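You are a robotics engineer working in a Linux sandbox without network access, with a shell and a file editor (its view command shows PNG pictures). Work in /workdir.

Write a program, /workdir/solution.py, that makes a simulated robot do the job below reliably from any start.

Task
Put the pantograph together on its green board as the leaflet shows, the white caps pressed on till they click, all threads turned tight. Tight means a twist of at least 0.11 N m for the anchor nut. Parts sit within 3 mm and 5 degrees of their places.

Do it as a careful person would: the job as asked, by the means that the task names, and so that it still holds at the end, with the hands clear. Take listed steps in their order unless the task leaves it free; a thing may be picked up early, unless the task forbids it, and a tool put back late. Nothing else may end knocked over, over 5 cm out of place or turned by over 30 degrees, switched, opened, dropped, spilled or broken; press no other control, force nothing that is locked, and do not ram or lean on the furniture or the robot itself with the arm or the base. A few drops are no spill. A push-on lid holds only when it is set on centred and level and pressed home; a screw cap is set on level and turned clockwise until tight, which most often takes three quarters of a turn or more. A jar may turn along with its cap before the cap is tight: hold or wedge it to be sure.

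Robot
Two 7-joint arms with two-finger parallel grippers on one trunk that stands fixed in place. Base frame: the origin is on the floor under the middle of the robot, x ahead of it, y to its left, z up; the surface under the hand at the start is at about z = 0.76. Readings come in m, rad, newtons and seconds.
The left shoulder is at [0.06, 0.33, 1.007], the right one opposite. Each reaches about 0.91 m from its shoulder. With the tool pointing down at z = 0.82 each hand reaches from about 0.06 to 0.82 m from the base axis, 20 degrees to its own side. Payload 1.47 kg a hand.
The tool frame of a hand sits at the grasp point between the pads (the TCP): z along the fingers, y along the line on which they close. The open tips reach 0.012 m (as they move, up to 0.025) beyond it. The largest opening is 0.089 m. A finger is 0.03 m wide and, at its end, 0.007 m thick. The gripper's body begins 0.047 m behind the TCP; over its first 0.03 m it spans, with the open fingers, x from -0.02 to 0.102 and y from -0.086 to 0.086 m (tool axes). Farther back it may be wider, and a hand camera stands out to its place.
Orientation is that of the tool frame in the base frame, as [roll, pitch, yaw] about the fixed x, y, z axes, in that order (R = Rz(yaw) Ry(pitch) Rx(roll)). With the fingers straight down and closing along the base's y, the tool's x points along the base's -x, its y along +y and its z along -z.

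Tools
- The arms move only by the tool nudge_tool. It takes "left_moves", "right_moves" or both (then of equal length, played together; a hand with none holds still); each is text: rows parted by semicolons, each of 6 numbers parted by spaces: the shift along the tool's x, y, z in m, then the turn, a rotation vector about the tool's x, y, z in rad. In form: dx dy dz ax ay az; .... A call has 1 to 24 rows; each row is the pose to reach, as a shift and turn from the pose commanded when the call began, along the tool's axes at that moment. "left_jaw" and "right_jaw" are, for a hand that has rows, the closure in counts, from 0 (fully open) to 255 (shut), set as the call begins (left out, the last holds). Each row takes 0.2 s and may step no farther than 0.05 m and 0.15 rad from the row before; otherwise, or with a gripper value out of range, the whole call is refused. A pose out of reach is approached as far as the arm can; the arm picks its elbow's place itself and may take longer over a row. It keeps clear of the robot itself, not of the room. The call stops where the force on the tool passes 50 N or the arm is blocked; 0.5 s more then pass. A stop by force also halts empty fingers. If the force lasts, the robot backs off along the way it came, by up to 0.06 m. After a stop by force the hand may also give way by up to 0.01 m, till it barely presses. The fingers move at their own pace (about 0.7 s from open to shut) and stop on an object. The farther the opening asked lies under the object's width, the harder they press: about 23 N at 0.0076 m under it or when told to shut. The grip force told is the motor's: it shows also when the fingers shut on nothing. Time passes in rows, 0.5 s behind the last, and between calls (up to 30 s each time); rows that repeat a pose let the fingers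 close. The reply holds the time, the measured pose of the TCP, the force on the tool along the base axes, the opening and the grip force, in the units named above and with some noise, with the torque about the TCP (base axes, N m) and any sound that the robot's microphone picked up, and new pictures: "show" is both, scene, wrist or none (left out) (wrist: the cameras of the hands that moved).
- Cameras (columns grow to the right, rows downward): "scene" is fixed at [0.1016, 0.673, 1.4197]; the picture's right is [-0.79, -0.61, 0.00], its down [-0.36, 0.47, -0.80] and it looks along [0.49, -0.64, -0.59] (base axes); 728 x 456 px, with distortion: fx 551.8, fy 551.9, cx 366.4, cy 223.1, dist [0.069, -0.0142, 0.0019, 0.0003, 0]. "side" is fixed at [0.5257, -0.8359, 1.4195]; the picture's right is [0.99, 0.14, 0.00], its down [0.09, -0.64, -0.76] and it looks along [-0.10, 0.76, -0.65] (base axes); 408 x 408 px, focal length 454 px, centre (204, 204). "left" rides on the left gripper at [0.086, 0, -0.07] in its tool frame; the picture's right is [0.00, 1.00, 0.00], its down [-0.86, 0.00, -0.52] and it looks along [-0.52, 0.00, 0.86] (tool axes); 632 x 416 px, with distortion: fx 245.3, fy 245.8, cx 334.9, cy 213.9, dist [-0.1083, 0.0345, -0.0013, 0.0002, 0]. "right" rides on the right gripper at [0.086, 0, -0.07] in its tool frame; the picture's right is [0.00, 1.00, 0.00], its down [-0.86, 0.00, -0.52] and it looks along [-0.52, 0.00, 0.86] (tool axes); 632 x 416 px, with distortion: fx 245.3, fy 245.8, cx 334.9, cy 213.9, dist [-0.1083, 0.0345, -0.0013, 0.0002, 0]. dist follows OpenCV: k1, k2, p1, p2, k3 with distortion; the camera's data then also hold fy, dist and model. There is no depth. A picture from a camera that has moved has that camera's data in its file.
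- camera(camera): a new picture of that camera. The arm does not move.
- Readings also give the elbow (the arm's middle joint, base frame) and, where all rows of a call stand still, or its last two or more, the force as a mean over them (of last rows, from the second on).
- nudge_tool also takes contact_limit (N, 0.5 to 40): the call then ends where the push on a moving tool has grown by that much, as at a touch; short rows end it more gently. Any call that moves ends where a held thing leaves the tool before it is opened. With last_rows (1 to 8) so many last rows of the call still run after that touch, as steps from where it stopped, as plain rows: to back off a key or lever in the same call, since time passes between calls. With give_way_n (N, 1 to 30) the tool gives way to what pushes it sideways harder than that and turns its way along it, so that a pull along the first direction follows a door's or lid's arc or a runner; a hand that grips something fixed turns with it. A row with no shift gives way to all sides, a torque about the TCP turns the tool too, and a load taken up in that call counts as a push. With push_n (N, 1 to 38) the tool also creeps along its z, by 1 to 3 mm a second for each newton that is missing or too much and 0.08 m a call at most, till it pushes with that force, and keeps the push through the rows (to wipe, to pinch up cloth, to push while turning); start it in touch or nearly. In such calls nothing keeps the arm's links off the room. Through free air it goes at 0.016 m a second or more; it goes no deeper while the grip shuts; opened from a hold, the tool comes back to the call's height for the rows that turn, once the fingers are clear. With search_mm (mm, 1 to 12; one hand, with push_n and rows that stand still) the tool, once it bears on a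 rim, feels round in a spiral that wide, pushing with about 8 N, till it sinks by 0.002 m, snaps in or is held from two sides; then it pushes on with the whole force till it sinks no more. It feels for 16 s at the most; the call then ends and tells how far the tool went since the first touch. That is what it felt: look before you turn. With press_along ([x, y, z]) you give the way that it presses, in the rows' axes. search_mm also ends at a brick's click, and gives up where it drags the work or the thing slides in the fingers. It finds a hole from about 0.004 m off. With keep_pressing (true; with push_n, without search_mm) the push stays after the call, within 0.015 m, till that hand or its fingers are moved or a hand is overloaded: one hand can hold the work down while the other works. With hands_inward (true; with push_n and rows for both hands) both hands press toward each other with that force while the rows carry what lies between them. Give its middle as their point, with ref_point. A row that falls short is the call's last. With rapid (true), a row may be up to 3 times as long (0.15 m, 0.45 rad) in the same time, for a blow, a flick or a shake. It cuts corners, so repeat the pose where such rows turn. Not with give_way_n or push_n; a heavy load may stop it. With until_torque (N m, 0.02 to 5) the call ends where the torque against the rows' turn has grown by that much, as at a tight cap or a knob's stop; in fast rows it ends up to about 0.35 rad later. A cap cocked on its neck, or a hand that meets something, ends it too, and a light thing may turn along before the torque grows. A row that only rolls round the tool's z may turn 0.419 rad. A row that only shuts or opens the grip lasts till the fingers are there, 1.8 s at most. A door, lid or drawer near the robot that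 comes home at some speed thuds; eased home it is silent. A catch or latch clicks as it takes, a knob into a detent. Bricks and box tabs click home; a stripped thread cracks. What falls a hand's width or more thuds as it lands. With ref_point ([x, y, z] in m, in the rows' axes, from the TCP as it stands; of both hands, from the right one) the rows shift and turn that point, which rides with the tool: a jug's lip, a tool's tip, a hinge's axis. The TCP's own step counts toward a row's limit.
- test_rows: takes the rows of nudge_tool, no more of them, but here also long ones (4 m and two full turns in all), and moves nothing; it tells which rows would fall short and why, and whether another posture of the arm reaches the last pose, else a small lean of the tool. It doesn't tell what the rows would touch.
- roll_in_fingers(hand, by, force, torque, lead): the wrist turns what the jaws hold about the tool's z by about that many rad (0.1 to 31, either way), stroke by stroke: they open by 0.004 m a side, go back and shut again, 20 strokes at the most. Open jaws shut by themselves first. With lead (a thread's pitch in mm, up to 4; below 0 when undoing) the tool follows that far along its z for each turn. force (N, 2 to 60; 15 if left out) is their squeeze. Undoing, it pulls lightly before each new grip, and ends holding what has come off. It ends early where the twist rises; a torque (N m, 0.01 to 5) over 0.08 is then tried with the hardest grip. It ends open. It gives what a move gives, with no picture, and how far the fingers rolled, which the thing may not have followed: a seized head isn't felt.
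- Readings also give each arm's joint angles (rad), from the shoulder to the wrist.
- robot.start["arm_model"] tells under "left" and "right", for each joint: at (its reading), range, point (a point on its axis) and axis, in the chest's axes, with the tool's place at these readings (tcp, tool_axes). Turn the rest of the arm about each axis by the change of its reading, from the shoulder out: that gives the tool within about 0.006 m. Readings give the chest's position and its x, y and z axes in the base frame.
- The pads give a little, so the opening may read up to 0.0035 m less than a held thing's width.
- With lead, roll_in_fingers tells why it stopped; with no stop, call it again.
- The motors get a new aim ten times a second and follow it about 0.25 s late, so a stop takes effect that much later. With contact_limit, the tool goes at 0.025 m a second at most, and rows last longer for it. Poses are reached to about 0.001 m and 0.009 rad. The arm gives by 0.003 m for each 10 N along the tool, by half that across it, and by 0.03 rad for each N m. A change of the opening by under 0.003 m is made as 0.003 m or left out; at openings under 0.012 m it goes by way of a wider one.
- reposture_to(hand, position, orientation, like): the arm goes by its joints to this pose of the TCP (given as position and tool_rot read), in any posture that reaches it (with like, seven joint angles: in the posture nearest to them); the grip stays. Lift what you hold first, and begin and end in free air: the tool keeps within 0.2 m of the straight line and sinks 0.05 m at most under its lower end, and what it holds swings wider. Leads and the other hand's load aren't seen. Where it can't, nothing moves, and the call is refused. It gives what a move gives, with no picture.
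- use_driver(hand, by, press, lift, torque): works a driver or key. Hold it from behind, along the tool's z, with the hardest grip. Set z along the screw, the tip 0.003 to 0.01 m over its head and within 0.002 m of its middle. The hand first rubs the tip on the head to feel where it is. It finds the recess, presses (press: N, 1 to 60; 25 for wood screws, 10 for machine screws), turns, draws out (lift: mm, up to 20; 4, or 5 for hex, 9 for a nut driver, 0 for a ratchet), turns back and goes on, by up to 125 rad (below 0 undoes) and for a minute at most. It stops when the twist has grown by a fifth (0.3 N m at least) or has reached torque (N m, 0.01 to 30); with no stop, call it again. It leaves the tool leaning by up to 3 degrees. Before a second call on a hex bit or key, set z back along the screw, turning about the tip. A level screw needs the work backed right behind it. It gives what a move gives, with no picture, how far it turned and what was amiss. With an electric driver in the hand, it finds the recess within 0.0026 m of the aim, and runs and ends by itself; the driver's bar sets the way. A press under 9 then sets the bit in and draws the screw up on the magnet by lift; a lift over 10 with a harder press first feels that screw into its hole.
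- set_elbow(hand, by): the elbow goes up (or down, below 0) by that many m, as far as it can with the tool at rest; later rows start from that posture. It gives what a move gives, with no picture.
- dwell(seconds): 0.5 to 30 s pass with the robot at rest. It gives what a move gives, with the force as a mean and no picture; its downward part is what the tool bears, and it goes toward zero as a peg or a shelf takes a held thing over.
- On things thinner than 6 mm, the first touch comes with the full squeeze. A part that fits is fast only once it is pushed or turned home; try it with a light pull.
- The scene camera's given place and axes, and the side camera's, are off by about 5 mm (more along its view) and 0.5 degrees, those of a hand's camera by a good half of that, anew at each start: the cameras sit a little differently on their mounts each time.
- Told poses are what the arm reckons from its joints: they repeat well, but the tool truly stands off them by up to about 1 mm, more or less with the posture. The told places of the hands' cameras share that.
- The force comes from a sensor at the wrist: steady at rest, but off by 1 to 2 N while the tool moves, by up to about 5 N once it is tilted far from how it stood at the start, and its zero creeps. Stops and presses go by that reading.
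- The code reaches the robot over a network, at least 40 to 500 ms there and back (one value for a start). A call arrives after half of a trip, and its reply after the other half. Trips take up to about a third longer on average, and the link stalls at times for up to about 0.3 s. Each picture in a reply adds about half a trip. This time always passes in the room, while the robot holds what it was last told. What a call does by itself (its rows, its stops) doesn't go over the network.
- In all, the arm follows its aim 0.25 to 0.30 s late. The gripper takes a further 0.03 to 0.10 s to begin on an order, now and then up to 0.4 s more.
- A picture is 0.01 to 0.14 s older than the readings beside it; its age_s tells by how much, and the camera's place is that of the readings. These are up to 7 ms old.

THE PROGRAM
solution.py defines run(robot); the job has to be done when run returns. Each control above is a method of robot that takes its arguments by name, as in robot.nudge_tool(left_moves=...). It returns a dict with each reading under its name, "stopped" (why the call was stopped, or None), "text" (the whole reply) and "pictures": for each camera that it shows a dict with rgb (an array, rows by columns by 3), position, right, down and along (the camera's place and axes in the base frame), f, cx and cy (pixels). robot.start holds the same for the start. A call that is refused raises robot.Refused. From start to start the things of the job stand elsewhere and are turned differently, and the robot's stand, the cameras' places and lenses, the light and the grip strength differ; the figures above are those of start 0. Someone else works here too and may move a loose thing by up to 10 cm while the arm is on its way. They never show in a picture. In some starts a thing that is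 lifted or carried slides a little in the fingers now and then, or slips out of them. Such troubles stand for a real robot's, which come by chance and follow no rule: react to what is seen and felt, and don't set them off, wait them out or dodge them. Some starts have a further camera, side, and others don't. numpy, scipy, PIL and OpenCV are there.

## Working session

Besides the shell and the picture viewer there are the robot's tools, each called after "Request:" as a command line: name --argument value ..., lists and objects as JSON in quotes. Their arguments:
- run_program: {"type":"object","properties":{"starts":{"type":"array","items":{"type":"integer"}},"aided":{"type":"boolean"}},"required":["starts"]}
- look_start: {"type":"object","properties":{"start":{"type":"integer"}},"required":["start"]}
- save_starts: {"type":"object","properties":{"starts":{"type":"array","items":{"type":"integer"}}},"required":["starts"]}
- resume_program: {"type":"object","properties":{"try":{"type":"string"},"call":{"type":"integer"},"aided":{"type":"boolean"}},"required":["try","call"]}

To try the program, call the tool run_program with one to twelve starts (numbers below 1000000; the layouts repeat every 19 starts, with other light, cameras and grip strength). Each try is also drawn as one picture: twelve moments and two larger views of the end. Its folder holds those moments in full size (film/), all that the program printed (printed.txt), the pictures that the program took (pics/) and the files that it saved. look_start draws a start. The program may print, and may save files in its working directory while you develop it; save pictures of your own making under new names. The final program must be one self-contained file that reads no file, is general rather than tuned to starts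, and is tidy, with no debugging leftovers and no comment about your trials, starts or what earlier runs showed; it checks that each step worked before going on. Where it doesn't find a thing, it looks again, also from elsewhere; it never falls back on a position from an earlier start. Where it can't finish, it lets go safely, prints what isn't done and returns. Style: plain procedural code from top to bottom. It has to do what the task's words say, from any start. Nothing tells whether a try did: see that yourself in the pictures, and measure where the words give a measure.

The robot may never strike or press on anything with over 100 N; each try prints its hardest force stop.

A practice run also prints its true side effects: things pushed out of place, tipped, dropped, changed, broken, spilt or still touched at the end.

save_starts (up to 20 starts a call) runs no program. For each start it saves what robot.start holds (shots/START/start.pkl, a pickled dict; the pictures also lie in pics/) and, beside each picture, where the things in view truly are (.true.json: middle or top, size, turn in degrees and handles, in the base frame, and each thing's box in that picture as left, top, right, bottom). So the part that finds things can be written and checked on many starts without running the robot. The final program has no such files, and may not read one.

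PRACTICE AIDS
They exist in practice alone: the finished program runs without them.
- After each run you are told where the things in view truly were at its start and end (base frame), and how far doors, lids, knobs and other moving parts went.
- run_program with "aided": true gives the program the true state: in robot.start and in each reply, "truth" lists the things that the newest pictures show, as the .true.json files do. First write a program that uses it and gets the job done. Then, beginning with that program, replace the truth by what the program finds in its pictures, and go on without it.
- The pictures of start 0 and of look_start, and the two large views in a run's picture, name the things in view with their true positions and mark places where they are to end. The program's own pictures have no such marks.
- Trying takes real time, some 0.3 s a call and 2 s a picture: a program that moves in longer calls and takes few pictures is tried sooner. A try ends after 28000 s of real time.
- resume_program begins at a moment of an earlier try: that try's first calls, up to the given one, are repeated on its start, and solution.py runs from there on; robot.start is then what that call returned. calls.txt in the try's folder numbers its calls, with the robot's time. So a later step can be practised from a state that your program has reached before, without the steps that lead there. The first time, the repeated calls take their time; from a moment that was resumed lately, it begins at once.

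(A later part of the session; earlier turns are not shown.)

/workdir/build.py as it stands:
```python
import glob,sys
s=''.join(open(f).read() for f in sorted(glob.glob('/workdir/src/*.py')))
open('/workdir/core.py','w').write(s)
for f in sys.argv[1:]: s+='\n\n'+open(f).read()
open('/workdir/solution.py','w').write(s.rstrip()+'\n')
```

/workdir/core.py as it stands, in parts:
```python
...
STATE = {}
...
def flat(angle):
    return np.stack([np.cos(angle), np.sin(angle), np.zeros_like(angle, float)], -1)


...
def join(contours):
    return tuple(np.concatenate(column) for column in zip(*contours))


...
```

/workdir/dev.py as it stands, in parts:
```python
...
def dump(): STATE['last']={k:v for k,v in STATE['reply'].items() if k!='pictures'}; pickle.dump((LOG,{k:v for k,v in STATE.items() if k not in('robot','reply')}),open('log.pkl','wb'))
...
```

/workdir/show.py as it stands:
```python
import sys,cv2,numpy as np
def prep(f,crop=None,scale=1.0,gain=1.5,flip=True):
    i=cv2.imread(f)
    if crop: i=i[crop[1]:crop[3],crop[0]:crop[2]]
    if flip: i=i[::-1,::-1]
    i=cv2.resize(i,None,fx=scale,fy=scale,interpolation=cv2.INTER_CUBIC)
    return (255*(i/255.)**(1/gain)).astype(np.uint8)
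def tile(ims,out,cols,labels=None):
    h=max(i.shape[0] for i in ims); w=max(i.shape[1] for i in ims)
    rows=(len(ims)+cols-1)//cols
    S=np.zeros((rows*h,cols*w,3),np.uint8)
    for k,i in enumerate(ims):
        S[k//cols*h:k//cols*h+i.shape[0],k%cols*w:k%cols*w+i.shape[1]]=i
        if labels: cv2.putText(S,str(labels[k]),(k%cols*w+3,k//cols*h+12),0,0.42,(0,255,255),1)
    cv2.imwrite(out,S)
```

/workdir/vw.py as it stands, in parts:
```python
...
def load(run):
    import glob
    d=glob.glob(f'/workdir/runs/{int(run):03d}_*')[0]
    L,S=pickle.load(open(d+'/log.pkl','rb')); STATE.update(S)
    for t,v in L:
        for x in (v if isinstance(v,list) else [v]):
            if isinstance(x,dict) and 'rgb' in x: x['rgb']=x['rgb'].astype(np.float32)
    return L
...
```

View /workdir/runs/025_start25/film.png

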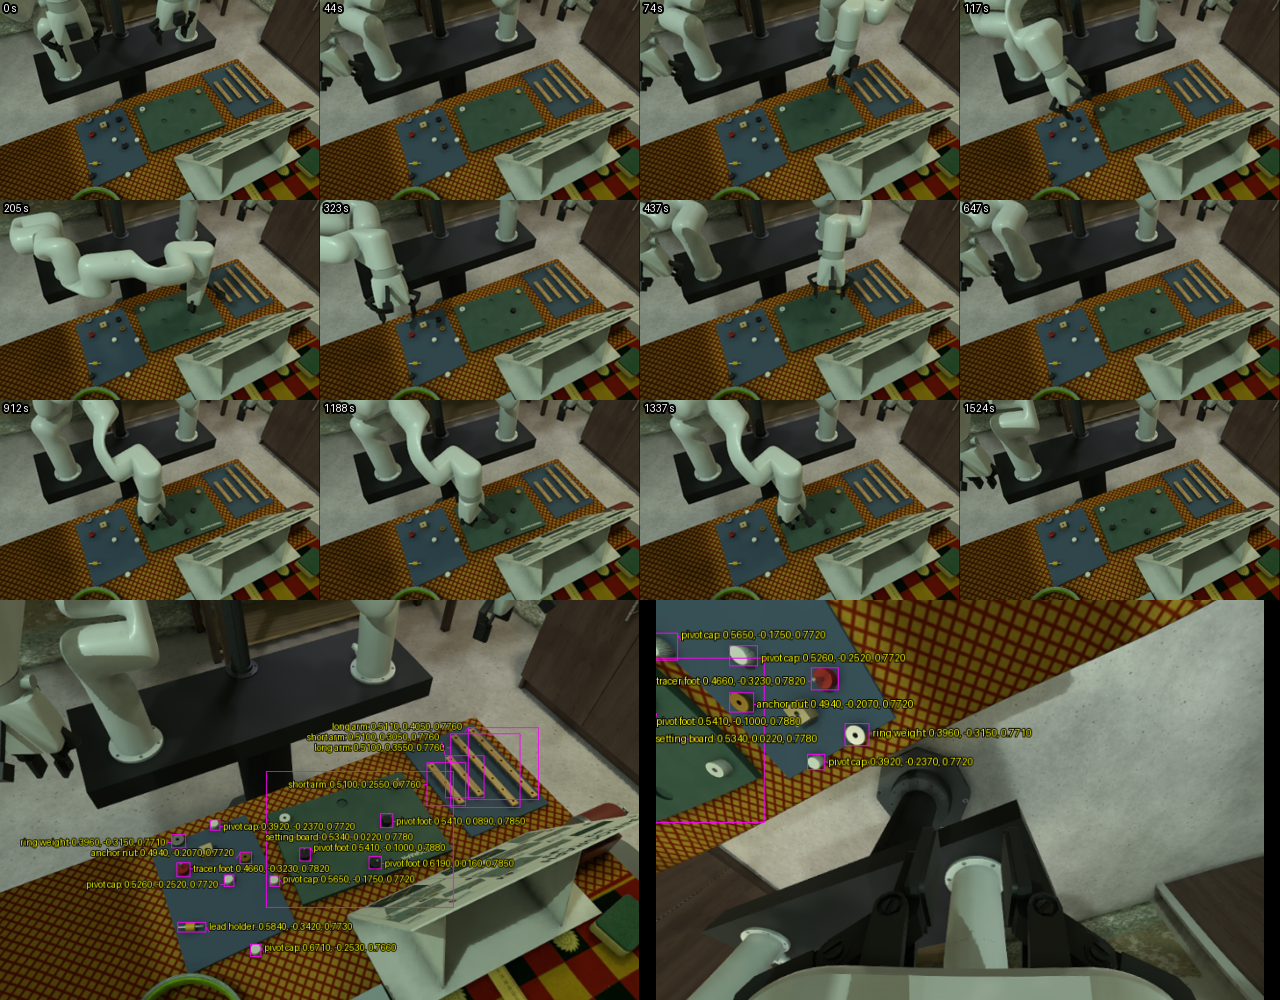

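```bash
cd /workdir; cat > dev2.py <<'EOF'
import pickle,time,cProfile,pstats,io
np.set_printoptions(precision=3,suppress=True,linewidth=200)
LOG=[];RAW=[];CALLS=[]
def fmt(x):
    if isinstance(x,(float,np.floating)): return '%.2f'%x
    if isinstance(x,np.ndarray): return str(np.round(x,3 if np.abs(x).max()<1.2 and x.size==3 and abs(x.flat[2]-0.78)<0.05 else 1).tolist()).replace(', ',' ')
    if isinstance(x,list): return '['+' '.join(map(fmt,x))+']'
    return str(x)
def note(*a): print(' '.join(map(fmt,a)),'#%d c%d'%(len(RAW),len(CALLS)))
def keep(tag,x): LOG.append((tag,len(RAW),x))
_last_view=last_view
def last_view(hand):
    v=_last_view(hand)
    p=dict(STATE['reply']['pictures'][hand]); p['rgb']=cv2.imencode('.png',p['rgb'])[1]
    RAW.append(dict(hand=hand,width=v['width'],picture=p,truth=STATE['reply'].get('truth'),t=STATE['reply']['time_s'],board=STATE.get('board'),done=list(STATE['done']),held=STATE['held'] and dict(STATE['held']),call=len(CALLS)))
    return v
class Proxy:
    def __init__(s,r): s.r=r; s.start=r.start; s.Refused=r.Refused
    def __getattr__(s,n):
        def f(**k):
            rep=getattr(s.r,n)(**k)
            CALLS.append((n,k,{a:b for a,b in rep.items() if a not in('pictures','truth')},dict(STATE['aim'])))
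            return rep
        return f
_run=run
PROFILE=True
def run(robot):
    t=time.process_time(); w=time.time(); pr=cProfile.Profile(time.process_time) if PROFILE else None
    try:
        if pr: pr.enable()
        _run(Proxy(robot))
    finally:
        if pr:
            pr.disable(); s=io.StringIO(); pstats.Stats(pr,stream=s).sort_stats('cumulative').print_stats(70); open('prof.txt','w').write(s.getvalue())
        print('cpu',round(time.process_time()-t),'wall',round(time.time()-w),'sim',STATE['reply']['time_s'],'pictures',len(RAW),'calls',len(CALLS))
        pickle.dump((LOG,RAW,{k:v for k,v in STATE.items() if k not in('robot','reply')},CALLS),open('log.pkl','wb'))
EOF
cat > tmp_stop.py <<'EOF'
_carry_out=carry_out
def carry_out(step):
    if len(STATE['done'])>=2: return False
    return _carry_out(step)
_recover=recover
def recover():
    raise SystemError('stop')
EOF
python3 build.py dev2.py tmp_stop.py
```

```text
(no output)
```

Request:
run_program --starts '[25]'

```text
start 25: the program crashed; ended at 216 s after 51 calls; force stops 0; side effects: none; picture: runs/026_start25/film.png
truly, at the start (base frame, m): setting board middle [0.534, 0.022, 0.778], turned -94.0 degrees; pivot foot middle [0.566, -0.225, 0.782], turned -91.0 degrees; pivot foot middle [0.445, -0.207, 0.782], turned 34.0 degrees; pivot foot middle [0.622, -0.366, 0.782], turned -74.0 degrees; tracer foot middle [0.466, -0.323, 0.782], turned -130.0 degrees; long arm middle [0.511, 0.405, 0.776], turned 0.0 degrees; long arm middle [0.51, 0.355, 0.776], turned 0.0 degrees; short arm middle [0.51, 0.305, 0.776], turned 0.0 degrees; short arm middle [0.51, 0.255, 0.776], turned 0.0 degrees; lead holder middle [0.584, -0.342, 0.773], turned -24.0 degrees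; ring weight middle [0.396, -0.315, 0.771], turned 80.0 degrees; pivot cap middle [0.526, -0.252, 0.772], turned 113.0 degrees; pivot cap middle [0.392, -0.237, 0.772], turned 55.0 degrees; pivot cap middle [0.671, -0.253, 0.766], turned 169.0 degrees; pivot cap middle [0.565, -0.175, 0.772], turned 28.0 degrees; anchor nut middle [0.494, -0.207, 0.772], turned -172.0 degrees
truly, at the end (base frame, m): setting board middle [0.534, 0.022, 0.778], turned -94.0 degrees; pivot foot middle [0.617, -0.204, 0.782], turned -86.0 degrees; pivot foot middle [0.445, -0.207, 0.782], turned 34.0 degrees; pivot foot middle [0.54, 0.089, 0.786], turned -29.0 degrees; tracer foot middle [0.466, -0.323, 0.782], turned -130.0 degrees; long arm middle [0.511, 0.405, 0.776], turned 0.0 degrees; long arm middle [0.51, 0.355, 0.776], turned 0.0 degrees; short arm middle [0.51, 0.305, 0.776], turned 0.0 degrees; short arm middle [0.51, 0.255, 0.776], turned 0.0 degrees; lead holder middle [0.584, -0.342, 0.773], turned -24.0 degrees; ring weight middle [0.396, -0.315, 0.771], turned 80.0 degrees; pivot cap middle [0.526, -0.252, 0.772], turned 113.0 degrees; pivot cap middle [0.392, -0.237, 0.772], turned 55.0 degrees; pivot cap middle [0.671, -0.253, 0.766], turned 169.0 degrees; pivot cap middle [0.565, -0.175, 0.772], turned 28.0 degrees; anchor nut middle [0.494, -0.207, 0.772], turned -172.0 degrees
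783] 0.65 90.61 False #29 c34
  found holder [0.409 0.405 0.785] 0.63 146.22 False #29 c34
  found ring [0.694 -0.075 0.773] 0.62 90.51 False #29 c34
  found cap [0.689 0.332 0.771] 0.62 76.98 False #29 c34
  found holder [0.473 0.405 0.784] 0.61 12.94 False #29 c34
  found tracer [0.741 0.403 0.785] 0.59 56.34 False #29 c34
  found holder [0.545 0.406 0.781] 0.59 163.61 False #29 c34
  found holder [0.615 0.406 0.781] 0.59 27.22 False #29 c34
  found ring [0.683 -0.034 0.776] 0.58 118.65 False #29 c34
  found holder [0.443 0.357 0.783] 0.58 21.42 False #29 c34
  found holder [0.507 0.404 0.786] 0.55 10.39 False #29 c34
  found nut [0.56 0.304 0.778] 0.53 85.09 False #29 c34
  found holder [0.541 0.356 0.777] 0.53 49.75 False #29 c34
  found nut [0.556 0.255 0.773] 0.51 96.05 False #29 c34
  found holder [0.614 0.355 0.778] 0.50 139.04 False #29 c34
  found cap [0.771 0.121 0.768] 0.49 54.21 False #29 c34
  found holder [0.579 0.403 0.785] 0.49 3.95 False #29 c34
  found holder [0.512 0.356 0.784] 0.49 1.48 False #29 c34
  found holder [0.471 0.357 0.776] 0.48 125.94 False #29 c34
  found nut [0.57 0.358 0.777] 0.45 30.21 False #29 c34
inspect foot 0.93 [0.621 -0.366 0.773] 1.21 [0.13 0.13 0.13] #32 c37
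   level -0.38 #32 c37
PLAN foot left right 0.65 [0.0 0.0 23.9] 0.00 45.00 0.02 174.20 #32 c37
hover foot [-0.4 -0.1 -0.1] 0.61 #33 c38
gripped foot [0.1 0.6 0.6] 0.42 21.70 27.9 #34 c40
   board 0.87 0.06 [0.351 -0.08 0.796] [0.5 -0.6 0.5] #35 c43
   in hand [-2.0 -0.3 1.5] [0.7 -27.7 0.0] 0.70 #35 c43
   board 0.86 0.04 [0.1 -0.1 0.1] [-0.6 1.4 -0.1] #36 c44
   in hand [0.0 -0.1 0.2] [0.5 5.0 0.0] 0.58 #36 c44
   touch [1.3 -6.7 2.5] [0.3 0.3 0.5] #36 c45
   eased [1.4 -6.6 2.5] [-0.1 -0.5 3.4] #36 c46
foot left: the right hand fell short of a pose
cpu 97 wall 166 sim 215.8 pictures 36 calls 51
Traceback (most recent call last):
  File "solution.py", line 1742, in run
    _run(Proxy(robot))
    ~~~~^^^^^^^^^^^^^^
  File "solution.py", line 1698, in run
    if not carry_out(step):
           ~~~~~~~~~^^^^^^
  File "solution.py", line 1753, in carry_out
    return _carry_out(step)
  File "solution.py", line 1656, in carry_out
    recover()
    ~~~~~~~^^
  File "solution.py", line 1756, in recover
    raise SystemError('stop')
SystemError: stop
```

```bash
cd /workdir; head -60 runs/026_start25/prof.txt | cut -c1-150; cat > calls.py <<'EOF'
import pickle,sys,glob,numpy as np
np.set_printoptions(precision=2,suppress=True,linewidth=220)
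d=sorted(glob.glob('/workdir/runs/%03d_*'%int(sys.argv[1])))
d=[x for x in d if len(sys.argv)<5 or x.endswith('start'+sys.argv[4])][0]
LOG,RAW,ST,CALLS=pickle.load(open(d+'/log.pkl','rb'))
a,b=int(sys.argv[2]),int(sys.argv[3])
for i,(n,k,r,aim) in enumerate(CALLS,1):
    if a<=i<=b:
        h=k.get('hand') or ('left' if 'left_moves' in k else 'right')
        rows=len(k.get(h+'_moves','').split(';'))
        o={x:y for x,y in k.items() if 'moves' not in x and x not in('hand','like','position','orientation')}
        print(i,n[:5],h[0],rows,'t%.0f'%r['time_s'],np.round(np.array(r[h+'_position'])*1000,1),np.array(r[h+'_joint angles']),'el',np.array(r[h+'_elbow']),'F',np.round(r[h+'_wrist_force'],1),'w%.1f'%(r[h+'_grip_width']*1000),o or '',r['stopped'] or '')
EOF
python3 calls.py 26 1 51
```

```text
         25516661 function calls (25498809 primitive calls) in 97.026 seconds

   Ordered by: cumulative time
   List reduced from 600 to 70 due to restriction <70>

   ncalls  tottime  percall  cumtime  percall filename:lineno(function)
        1    0.003    0.003   97.027   97.027 solution.py:1691(run)
        1    0.000    0.000   93.575   93.575 solution.py:1751(carry_out)
        1    0.000    0.000   93.575   93.575 solution.py:1650(carry_out)
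        1    0.002    0.002   88.883   88.883 solution.py:1638(next_part)
        1    0.002    0.002   85.930   85.930 solution.py:1185(survey)
       51    0.005    0.000   75.321    1.477 solution.py:925(identify)
      202    0.016    0.000   75.279    0.373 solution.py:868(settle)
      859    0.284    0.000   43.093    0.050 solution.py:731(fit_pose)
4228/3604    0.064    0.000   39.242    0.011 solution.py:431(join)
    17876    0.053    0.000   39.088    0.002 solution.py:740(<genexpr>)
    14424    0.489    0.000   39.035    0.003 solution.py:721(edges_of)
    18061    5.125    0.000   28.684    0.002 solution.py:660(part_contour)
      202    0.766    0.004   27.925    0.138 solution.py:818(resting_poses)
     2128    7.334    0.003   17.279    0.008 solution.py:832(gather)
    13800    1.472    0.000   15.485    0.001 solution.py:690(find_any_edges)
    45710    7.560    0.000    9.628    0.000 solution.py:354(project)
54305/38407    0.047    0.000    9.579    0.000 {built-in method builtins.max}
    14576    1.413    0.000    7.469    0.001 solution.py:387(across_contour)
     9808    0.133    0.000    7.080    0.001 solution.py:376(seen_at)
     1048    0.005    0.000    6.953    0.007 solution.py:872(<genexpr>)
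      846    0.210    0.000    6.948    0.008 solution.py:852(likeness)
     2128    6.465    0.003    6.465    0.003 {method 'take' of 'numpy.ndarray' objects}
       32    0.230    0.007    5.601    0.175 solution.py:482(colour_votes)
        1    0.002    0.002    5.265    5.265 solution.py:882(spot_arms)
        6    0.022    0.004    4.962    0.827 solution.py:779(spot_blobs)
    48768    0.860    0.000    4.291    0.000 solution.py:367(sample)
   161249    1.154    0.000    4.287    0.000 solution.py:97(flat)
    27803    0.051    0.000    4.136    0.000 solution.py:758(upright)
        1    0.000    0.000    4.123    4.123 solution.py:1367(plan_fitting)
        1    0.061    0.061    4.122    4.122 solution.py:1349(plan_carry)
    27875    0.222    0.000    3.746    0.000 solution.py:91(swing)
        8    0.281    0.035    3.739    0.467 solution.py:556(best_rectangle)
      956    0.137    0.000    3.571    0.004 solution.py:1324(best_stance)
     5096    1.251    0.000    3.324    0.001 solution.py:1055(lift_needed)
      686    3.308    0.005    3.308    0.005 {filter2D}
   353184    3.260    0.000    3.260    0.000 {method 'reduce' of 'numpy.ufunc' objects}
   137325    0.941    0.000    3.222    0.000 solution.py:65(unit)
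        2    0.002    0.001    2.991    1.496 solution.py:1139(calibrate)
    48768    2.973    0.000    2.973    0.000 {remap}
        1    0.000    0.000    2.952    2.952 solution.py:1240(inspect)
    36122    2.843    0.000    2.863    0.000 solution.py:645(ray_hits)
        4    0.000    0.000    2.588    0.647 solution.py:875(settle_arm)
       12    0.000    0.000    2.587    0.216 solution.py:878(<genexpr>)
     2671    0.024    0.000    2.570    0.001 {built-in method builtins.sum}
       35    0.002    0.000    2.564    0.073 solution.py:1092(look_from)
    95239    0.241    0.000    2.446    0.000 solution.py:70(length)
     5509    1.352    0.000    2.293    0.000 solution.py:950(cells)
       30    0.000    0.000    2.141    0.071 solution.py:788(<genexpr>)
        4    0.009    0.002    2.050    0.512 solution.py:571(spot_board)
1 nudge l 22 t6 [ 335.3  359.1 1013.5] [-0.15 -0.71  0.04  2.51  0.03  1.34 -0.52] el [-0.09  0.31  1.26] F [0.  0.1 0.1] w88.7  
2 nudge l 8 t8 [ 320.   449.8 1000. ] [-0.46 -0.67  0.03  2.53  0.02  1.28 -0.02] el [-0.07  0.27  1.27] F [0.  0.  0.1] w88.7  
3 nudge r 19 t13 [499.8  96.9 921.8] [ 1.32  0.65 -0.77  1.44  0.46  1.23 -2.33] el [ 0.15 -0.14  1.22] F [0.  0.4 0.1] w88.7 {'show': 'wrist', 'right_jaw': 0} 
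4 nudge r 13 t16 [499.5 -83.8 881.6] [ 1.69  0.23 -1.19  2.28  0.45  0.57 -1.97] el [ 0.1  -0.24  1.29] F [ 0.4 -0.2 -0.5] w88.7 {'show': 'wrist', 'right_jaw': 0} 
5 nudge r 13 t20 [476.   77.7 902.4] [ 1.67  0.65 -1.1   1.75  0.67  1.05 -0.98] el [ 0.09 -0.13  1.23] F [ 0.3  0.1 -0.1] w88.7 {'show': 'wrist', 'right_jaw': 0} 
6 nudge r 13 t24 [ 484.  -115.5  862.2] [ 2.02  0.25 -1.49  2.49  1.03  0.31 -0.98] el [ 0.07 -0.24  1.29] F [ 0.7 -0.6 -1.2] w88.7 {'show': 'wrist', 'right_jaw': 0} 
7 nudge r 12 t27 [483.7 -16.3 971.7] [ 1.95  0.53 -1.52  1.94  0.64  1.09 -0.44] el [ 0.05 -0.17  1.26] F [ 0.2  0.2 -0.4] w88.7 {'show': 'wrist', 'right_jaw': 0} 
8 nudge r 13 t31 [475.6  57.9 881.8] [ 1.93  0.79 -1.34  2.    1.05  0.85  0.15] el [ 0.03 -0.11  1.21] F [ 0.3 -0.3 -0.5] w88.7 {'show': 'wrist', 'right_jaw': 0} 
9 nudge r 14 t34 [ 499.7 -103.7  872. ] [ 1.7   0.83 -1.46  2.02  0.91  1.2   0.72] el [ 0.08 -0.1   1.2 ] F [ 0.2  0.5 -0.1] w88.7 {'show': 'wrist', 'right_jaw': 0} 
10 nudge r 13 t38 [499.8  76.4 912.2] [ 1.79  1.   -1.47  1.73  1.12  1.23  1.68] el [ 0.06 -0.08  1.16] F [ 0.5 -0.2 -0.5] w88.7 {'show': 'wrist', 'right_jaw': 0} 
11 nudge r 21 t44 [ 319.6 -450.3  999.9] [ 2.18  0.73 -2.74  2.52  0.28  1.33 -0.29] el [-0.02 -0.19  1.26] F [-0.1  0.1  0. ] w88.7  
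12 nudge l 18 t49 [499.2 143.5 921.2] [-0.45  0.12  0.87  2.09 -0.11  0.98  2.1 ] el [0.14 0.32 1.29] F [-0.1  0.1  0.1] w88.7 {'show': 'wrist', 'left_jaw': 0} 
13 nudge l 13 t52 [498.6 -36.2 881.1] [-0.11  0.42  0.87  2.   -0.58  0.68  2.02] el [0.21 0.31 1.26] F [0.  0.  0.1] w88.7 {'show': 'wrist', 'left_jaw': 0} 
14 nudge l 13 t56 [474.6 160.3 901.6] [-1.36  0.27  1.77  2.32 -0.34  0.81  0.76] el [0.12 0.38 1.29] F [0. 0. 0.] w88.7 {'show': 'wrist', 'left_jaw': 0} 
15 nudge l 13 t60 [482.4 -45.4 861. ] [-0.15  0.4   0.87  2.17 -0.95  0.39  0.88] el [0.21 0.31 1.26] F [0.1 0.2 0.1] w88.7 {'show': 'wrist', 'left_jaw': 0} 
16 nudge l 12 t63 [482.7  54.7 972.1] [-0.93  0.24  1.59  2.06 -0.31  0.95  0.23] el [0.14 0.36 1.29] F [0.1 0.  0.1] w88.7 {'show': 'wrist', 'left_jaw': 0} 
17 nudge l 13 t67 [474.4 140.2 881.9] [-1.32  0.48  1.72  2.46 -0.8   0.59 -0.29] el [0.14 0.44 1.27] F [0.1 0.  0.1] w88.7 {'show': 'wrist', 'left_jaw': 0} 
18 nudge l 14 t70 [499.  -56.2 871.9] [-0.12  0.84  1.15  1.63 -0.81  1.22 -0.88] el [0.3  0.31 1.19] F [-0.1  0.2  0. ] w88.7 {'show': 'wrist', 'left_jaw': 0} 
19 nudge l 13 t74 [499.6 123.8 912.2] [-1.05  0.78  1.67  2.2  -0.95  1.02 -1.68] el [0.21 0.48 1.22] F [-0.1  0.1  0.1] w88.7 {'show': 'wrist', 'left_jaw': 0} 
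20 nudge l 22 t80 [514.3  51.5 879.1] [-0.59  0.28  1.09  2.32 -0.72  0.3   0.53] el [0.17 0.35 1.28] F [0.  0.  0.1] w88.7 {'left_jaw': 0} 
21 nudge l 2 t82 [514.3  51.4 879.2] [-0.59  0.28  1.1   2.32 -0.72  0.3   0.53] el [0.17 0.35 1.28] F [0.  0.1 0.2] w88.7 {'show': 'wrist', 'left_jaw': 0} 
22 nudge l 10 t85 [559.1 108.9 879.8] [-0.62  0.3   1.    2.27 -0.72  0.31  0.53] el [0.18 0.36 1.28] F [0.  0.  0.2] w88.7 {'show': 'wrist', 'left_jaw': 0} 
23 nudge l 12 t88 [589.3 270.1 859.5] [-1.09  0.43  1.12  2.32 -0.67  0.27  0.09] el [0.17 0.43 1.26] F [0.1 0.  0.1] w88.7 {'show': 'wrist', 'left_jaw': 0} 
24 nudge l 11 t92 [495.3 220.5 929.8] [-2.    0.38  2.26  2.54 -0.81  0.53  0.85] el [0.06 0.42 1.29] F [0.1 0.2 0.2] w88.7 {'show': 'wrist', 'left_jaw': 0} 
25 nudge l 13 t95 [415.8 372.5 869.6] [-2.47  0.52  2.4   2.8  -1.14  0.66  1.52] el [-0.    0.43  1.28] F [0.  0.1 0.2] w88.7 {'show': 'wrist', 'left_jaw': 0} 
26 nudge l 13 t99 [485.5 366.5 918.8] [-2.14  0.7   1.98  2.61 -0.98  0.59  0.43] el [0.01 0.5  1.25] F [0.1 0.  0.1] w88.7 {'show': 'wrist', 'left_jaw': 0} 
27 nudge l 11 t102 [588.9 371.4 860.3] [-1.07  0.32  1.    2.27 -1.04  0.44  1.16] el [0.16 0.41 1.28] F [0.2 0.1 0.2] w88.7 {'show': 'wrist', 'left_jaw': 0} 
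28 nudge l 13 t106 [ 319.8  449.8 1000. ] [-2.51  1.    2.4   2.48 -0.61  1.53  0.64] el [-0.1   0.49  1.2 ] F [0.3 0.  0. ] w88.7  
29 nudge r 21 t111 [560.1 -71.4 879.6] [ 2.7  -0.34 -2.25  2.21 -0.7   0.33  0.52] el [ 0.19 -0.35  1.27] F [ 0.4 -0.9 -1.1] w88.7 {'show': 'wrist', 'right_jaw': 0} 
30 nudge r 12 t114 [ 585.2 -205.7  860. ] [ 2.64 -0.26 -2.41  2.26 -0.92  0.37  1.08] el [ 0.18 -0.35  1.28] F [-0.1 -0.3 -0.9] w88.7 {'show': 'wrist', 'right_jaw': 0} 
31 nudge r 12 t118 [ 501.  -202.6  929.5] [ 2.62  0.3  -2.35  2.52  0.7   0.48 -0.78] el [ 0.03 -0.27  1.3 ] F [ 0.8 -0.8 -1.3] w88.7 {'show': 'wrist', 'right_jaw': 0} 
32 nudge r 14 t122 [ 408.8 -381.9  870.1] [ 2.43  0.48 -2.61  2.84  1.03  0.57 -1.46] el [ 0.01 -0.25  1.29] F [ 0.6 -0.7 -1.1] w88.7 {'show': 'wrist', 'right_jaw': 0} 
33 nudge r 12 t125 [ 485.6 -311.3  919.5] [ 2.19  0.61 -2.05  2.63  0.85  0.51 -0.34] el [ 0.01 -0.18  1.26] F [-0.3 -0.5 -0.5] w88.7 {'show': 'wrist', 'right_jaw': 0} 
34 nudge r 11 t129 [ 586.5 -362.4  859.6] [ 2.01 -0.3  -2.14  2.37 -0.28  0.21 -0.2 ] el [ 0.15 -0.41  1.28] F [ 0.3 -0.5 -0.8] w88.7 {'show': 'wrist', 'right_jaw': 0} 
35 nudge r 22 t164 [ 623.7 -331.   843.3] [ 2.53 -0.53 -2.56  1.83  0.02  0.86  1.56] el [ 0.23 -0.41  1.24] F [ 0.5 -0.8  0.2] w40.0 {'show': 'wrist', 'right_jaw': 140} 
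36 nudge r 19 t169 [ 585.5 -363.9  843.6] [ 2.5  -0.7  -2.38  1.59 -0.43  1.36  0.29] el [ 0.26 -0.43  1.21] F [-0.5  0.1  1.3] w40.0 {'show': 'wrist', 'right_jaw': 140} 
37 nudge r 19 t174 [ 605.5 -400.4  842.3] [ 2.25 -0.52 -2.21  2.02 -1.02  0.87 -0.85] el [ 0.2  -0.44  1.25] F [-1.   0.2  0.6] w40.0 {'show': 'wrist', 'right_jaw': 140} 
38 nudge r 18 t186 [ 621.1 -366.2  836.6] [ 2.37 -0.63 -2.3   1.79 -0.56  0.97  0.24] el [ 0.23 -0.44  1.22] F [0.  0.  0.5] w33.2 {'show': 'wrist', 'right_jaw': 159} 
39 nudge r 10 t189 [ 620.8 -365.9  796.9] [ 2.41 -0.69 -2.37  1.81 -0.6   0.9   0.27] el [ 0.25 -0.45  1.21] F [-0.3 -0.4  0.5] w33.2 {'contact_limit': 5} 
40 nudge r 6 t191 [ 620.8 -365.9  797. ] [ 2.41 -0.69 -2.37  1.81 -0.6   0.9   0.27] el [ 0.25 -0.45  1.21] F [-0.3 -0.3  0.5] w21.7 {'show': 'wrist', 'right_jaw': 255} 
41 nudge r 6 t193 [ 621.2 -365.9  836.8] [ 2.37 -0.63 -2.31  1.8  -0.56  0.97  0.24] el [ 0.23 -0.44  1.22] F [-0.3 -0.2 -0.1] w21.7  
42 nudge r 22 t198 [541.9  77.3 839.4] [ 3.06 -1.38 -1.58  1.37 -1.38  1.6   0.52] el [ 0.35 -0.3   1.06] F [-0.4  0.3 -0.1] w21.7  
43 nudge r 4 t200 [542.   77.9 837.2] [ 3.06 -1.36 -1.61  1.37 -1.36  1.58  0.52] el [ 0.35 -0.3   1.07] F [-0.1 -0.1  0.3] w21.7 {'show': 'wrist'} 
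44 nudge r 6 t202 [542.9  79.5 811.4] [ 3.04 -1.39 -1.64  1.42 -1.4   1.51  0.53] el [ 0.35 -0.31  1.06] F [-0.4 -0.3  0.2] w21.7 {'show': 'wrist'} 
45 nudge r 8 t205 [542.9  80.9 803.1] [ 3.04 -1.4  -1.65  1.42 -1.41  1.5   0.53] el [ 0.35 -0.31  1.05] F [-0.1  0.   0.7] w21.7 {'contact_limit': 3} stopped in row 6 (right hand): the force on the tool changed by as much as was asked; the commanded pose now lies on the row's line, as far along as the tool got
46 nudge r 10 t207 [543.   81.  803.1] [ 3.04 -1.4  -1.65  1.42 -1.41  1.5   0.53] el [ 0.35 -0.31  1.05] F [-0.5 -0.8  3.6] w21.7 {'push_n': 3.5, 'give_way_n': 1, 'press_along': [np.float64(-0.023604146935158714), np.float64(-0.002635582141056212), np.float64(0.999717909189508)]} 
47 nudge r 4 t209 [543.   80.7 801.6] [ 3.04 -1.4  -1.65  1.42 -1.41  1.49  0.54] el [ 0.35 -0.31  1.05] F [-0.1  0.   0.2] w33.5 {'right_jaw': 159} 
48 nudge r 4 t211 [542.9  80.1 831.9] [ 3.04 -1.36 -1.62  1.41 -1.37  1.53  0.53] el [ 0.35 -0.31  1.07] F [-0.3 -0.1  0.1] w33.5  
49 nudge r 15 t213 [544.4  75.1 835.8] [ 3.06 -1.35 -1.63  1.38 -1.36  1.57  0.41] el [ 0.35 -0.3   1.07] F [-0.5  0.3  0.3] w40.3 {'show': 'wrist', 'right_jaw': 140} 
50 nudge r 14 t214 [544.6  71.6 837.1] [ 3.06 -1.44 -1.52  1.38 -1.48  1.67  0.37] el [ 0.35 -0.3   1.05] F [-0.2  0.4  0.3] w40.3 {'show': 'wrist', 'right_jaw': 140} 
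51 nudge r 13 t216 [544.9  70.3 836.6] [ 3.06 -1.38 -1.59  1.37 -1.41  1.63  0.35] el [ 0.35 -0.3   1.06] F [-0.2  0.4  0.3] w40.3 {'show': 'wrist', 'right_jaw': 140} 
```

```bash
cd /workdir; ls runs; cat ds.py off.py vw.py | head -90; for d in runs/*start6; do echo $d; ls $d; grep -i -n "slid\|slip\|left the tool" $d/printed.txt | head; done
```

```text
002_start0
004_start0
005_start0
006_start0
007_start19
008_start19
009_start6
010_start6
011_start6
012_start6
013_start25
014_start25
015_start25
016_start25
017_start25
018_start25
019_start25
020_start25
021_start38
021_start52
022_start39
022_start40
022_start41
022_start42
022_start43
022_start44
022_start45
022_start46
022_start47
022_start48
022_start49
022_start50
023_start51
023_start53
023_start54
023_start55
023_start56
024_start50
025_start25
026_start25
from off import *
import glob,re,sys,time
def dsets():
    return {int(re.search(r'start(\d+)',d).group(1)):d for d in sorted(glob.glob('/workdir/runs/02[1-3]_start*'))}
def dload(start,tags=None,hand=None):
    L,S=pickle.load(open(dsets()[start]+'/log.pkl','rb')); STATE.clear(); STATE.update(S); L=dict(L)
    V=[]
    for r in L['raw']:
        t=r['tag'] if isinstance(r['tag'],str) else r['tag'][0]
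        if (tags and t not in tags) or (hand and r['hand']!=hand): continue
        p=dict(r['picture']); p['rgb']=cv2.imdecode(p['rgb'],1)
        v=make_view(p,r['hand'],r['width']); v['tag']=r['tag']; v['truth']=r['truth']; V.append(v)
    if hand:
        STATE['board']=L['board '+hand]; STATE['tint']={}
        C=[]
        for r in L['raw']:
            if r['tag']=='cal' and r['hand']==hand:
                p=dict(r['picture']); p['rgb']=cv2.imdecode(p['rgb'],1); C.append(make_view(p,hand,r['width']))
        measure_tint(C); L['cal']=C
    return V,L
NAME={'pivot foot':'foot','tracer foot':'tracer','pivot cap':'cap','anchor nut':'nut','ring weight':'ring','lead holder':'holder','long arm':'long','short arm':'short'}
def truths(V):
    T=[]
    for v in V:
        for t in v['truth'] or []:
            if t['name'] in NAME and not any(u['kind']==NAME[t['name']] and length(u['c']-t['centre'])<0.004 for u in T):
                T.append(dict(kind=NAME[t['name']],c=np.array(t['centre']),tilt=t['tilt'],yaw=t['yaw']))
    return T
from vw import overlay
import subprocess,pickle,numpy as np,cv2
subprocess.run(['python3','-c',"import glob;open('/workdir/core.py','w').write(''.join(open(f).read() for f in sorted(glob.glob('/workdir/src/*.py'))))"])
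from core import *
import core
from show import tile
np.set_printoptions(precision=2,suppress=True,linewidth=170)
def init(st):
    STATE.clear()
    a=np.arctan2(0.5170,0.8560); s,c=np.sin(a),np.cos(a)
    STATE.update(reply=st,arm={h:read_arm(st,h) for h in HANDS},mount={h:np.zeros(6) for h in HANDS},table=0.76,done=set(),
      camera={h:(CAMERA_AT,np.array([[0,1,0],[-c,0,-s],[-s,0,c]])) for h in HANDS})
def pic(view,gamma=0.7):
    return np.ascontiguousarray((255*(np.clip(view['rgb'],0,255)[:,:,::-1]/255.)**gamma).astype(np.uint8))
import sys
from off import *
def load(run):
    import glob
    d=glob.glob(f'/workdir/runs/{int(run):03d}_*')[0]
    L,S=pickle.load(open(d+'/log.pkl','rb')); STATE.update(S)
    for t,v in L:
        for x in (v if isinstance(v,list) else [v]):
            if isinstance(x,dict) and 'rgb' in x: x['rgb']=x['rgb'].astype(np.float32)
    return L
def crop(v,box=(235,100,435,300),s=2):
    return cv2.resize(pic(v)[box[1]:box[3],box[0]:box[2]][::-1,::-1],None,fx=s,fy=s,interpolation=cv2.INTER_CUBIC)
if __name__=='__main__':
    L=load(sys.argv[1]); 
    if len(sys.argv)<3: print([(i,t) for i,(t,v) in enumerate(L)])
    else:
        idx=eval(sys.argv[2]); box=eval(sys.argv[3]) if len(sys.argv)>3 else (235,100,435,300); s=float(sys.argv[4]) if len(sys.argv)>4 else 2
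        tile([crop(L[i][1],box,s) for i in idx],'v/a.png',int(1600/((box[2]-box[0])*s)),[f'{i} {L[i][0]}' for i in idx])
def overlay(v,kind,pose,half=22,res=0.2,centre=None):
    c=pose[0] if centre is None else centre; d=unit(c-v['place']); r=v['axes'][0]*-1; r=unit(r-d*(r@d)); dn=np.cross(d,r)
    g=np.arange(-half,half,res)*MM
    im=pic({'rgb':sample(v['rgb'],project(v,c+g[None,:,None]*r+g[:,None,None]*dn)[0],cv2.INTER_CUBIC)},0.6)
    if kind is None: return im
    if kind in ARM_HOLES: P=placed(arm_contour(kind,(v['place']-pose[0])@pose[1]),*pose)[0]; vis=ol=np.ones(len(P),bool)
    else: P,T,O,vis,ol=part_contour(kind,pose[0],pose[1][:,2],v['place'])
    X=v['place']+(P-v['place'])*(length(c-v['place'])/((P-v['place'])@d))[:,None]-c
    for x,a,b in zip(X,vis,ol):
        if a: cv2.circle(im,(int(round((x@r/MM+half)/res)),int(round((x@dn/MM+half)/res))),0,(255,0,255) if b else (255,255,0),-1)
    return im
runs/009_start6
calls.txt
film
film.png
log.pkl
pics
printed.txt
solution.py
runs/010_start6
calls.txt
film
film.png
log.pkl
pics
printed.txt
solution.py
runs/011_start6
calls.txt
film
film.png
log.pkl
pics
printed.txt
solution.py
runs/012_start6
calls.txt
film
film.png
pics
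printed.txt
solution.py
66:<run_path>.Setback: the left hand was stopped: stopped in row 8 (left hand): the held thing left the tool; the commanded pose is now the measured one
```

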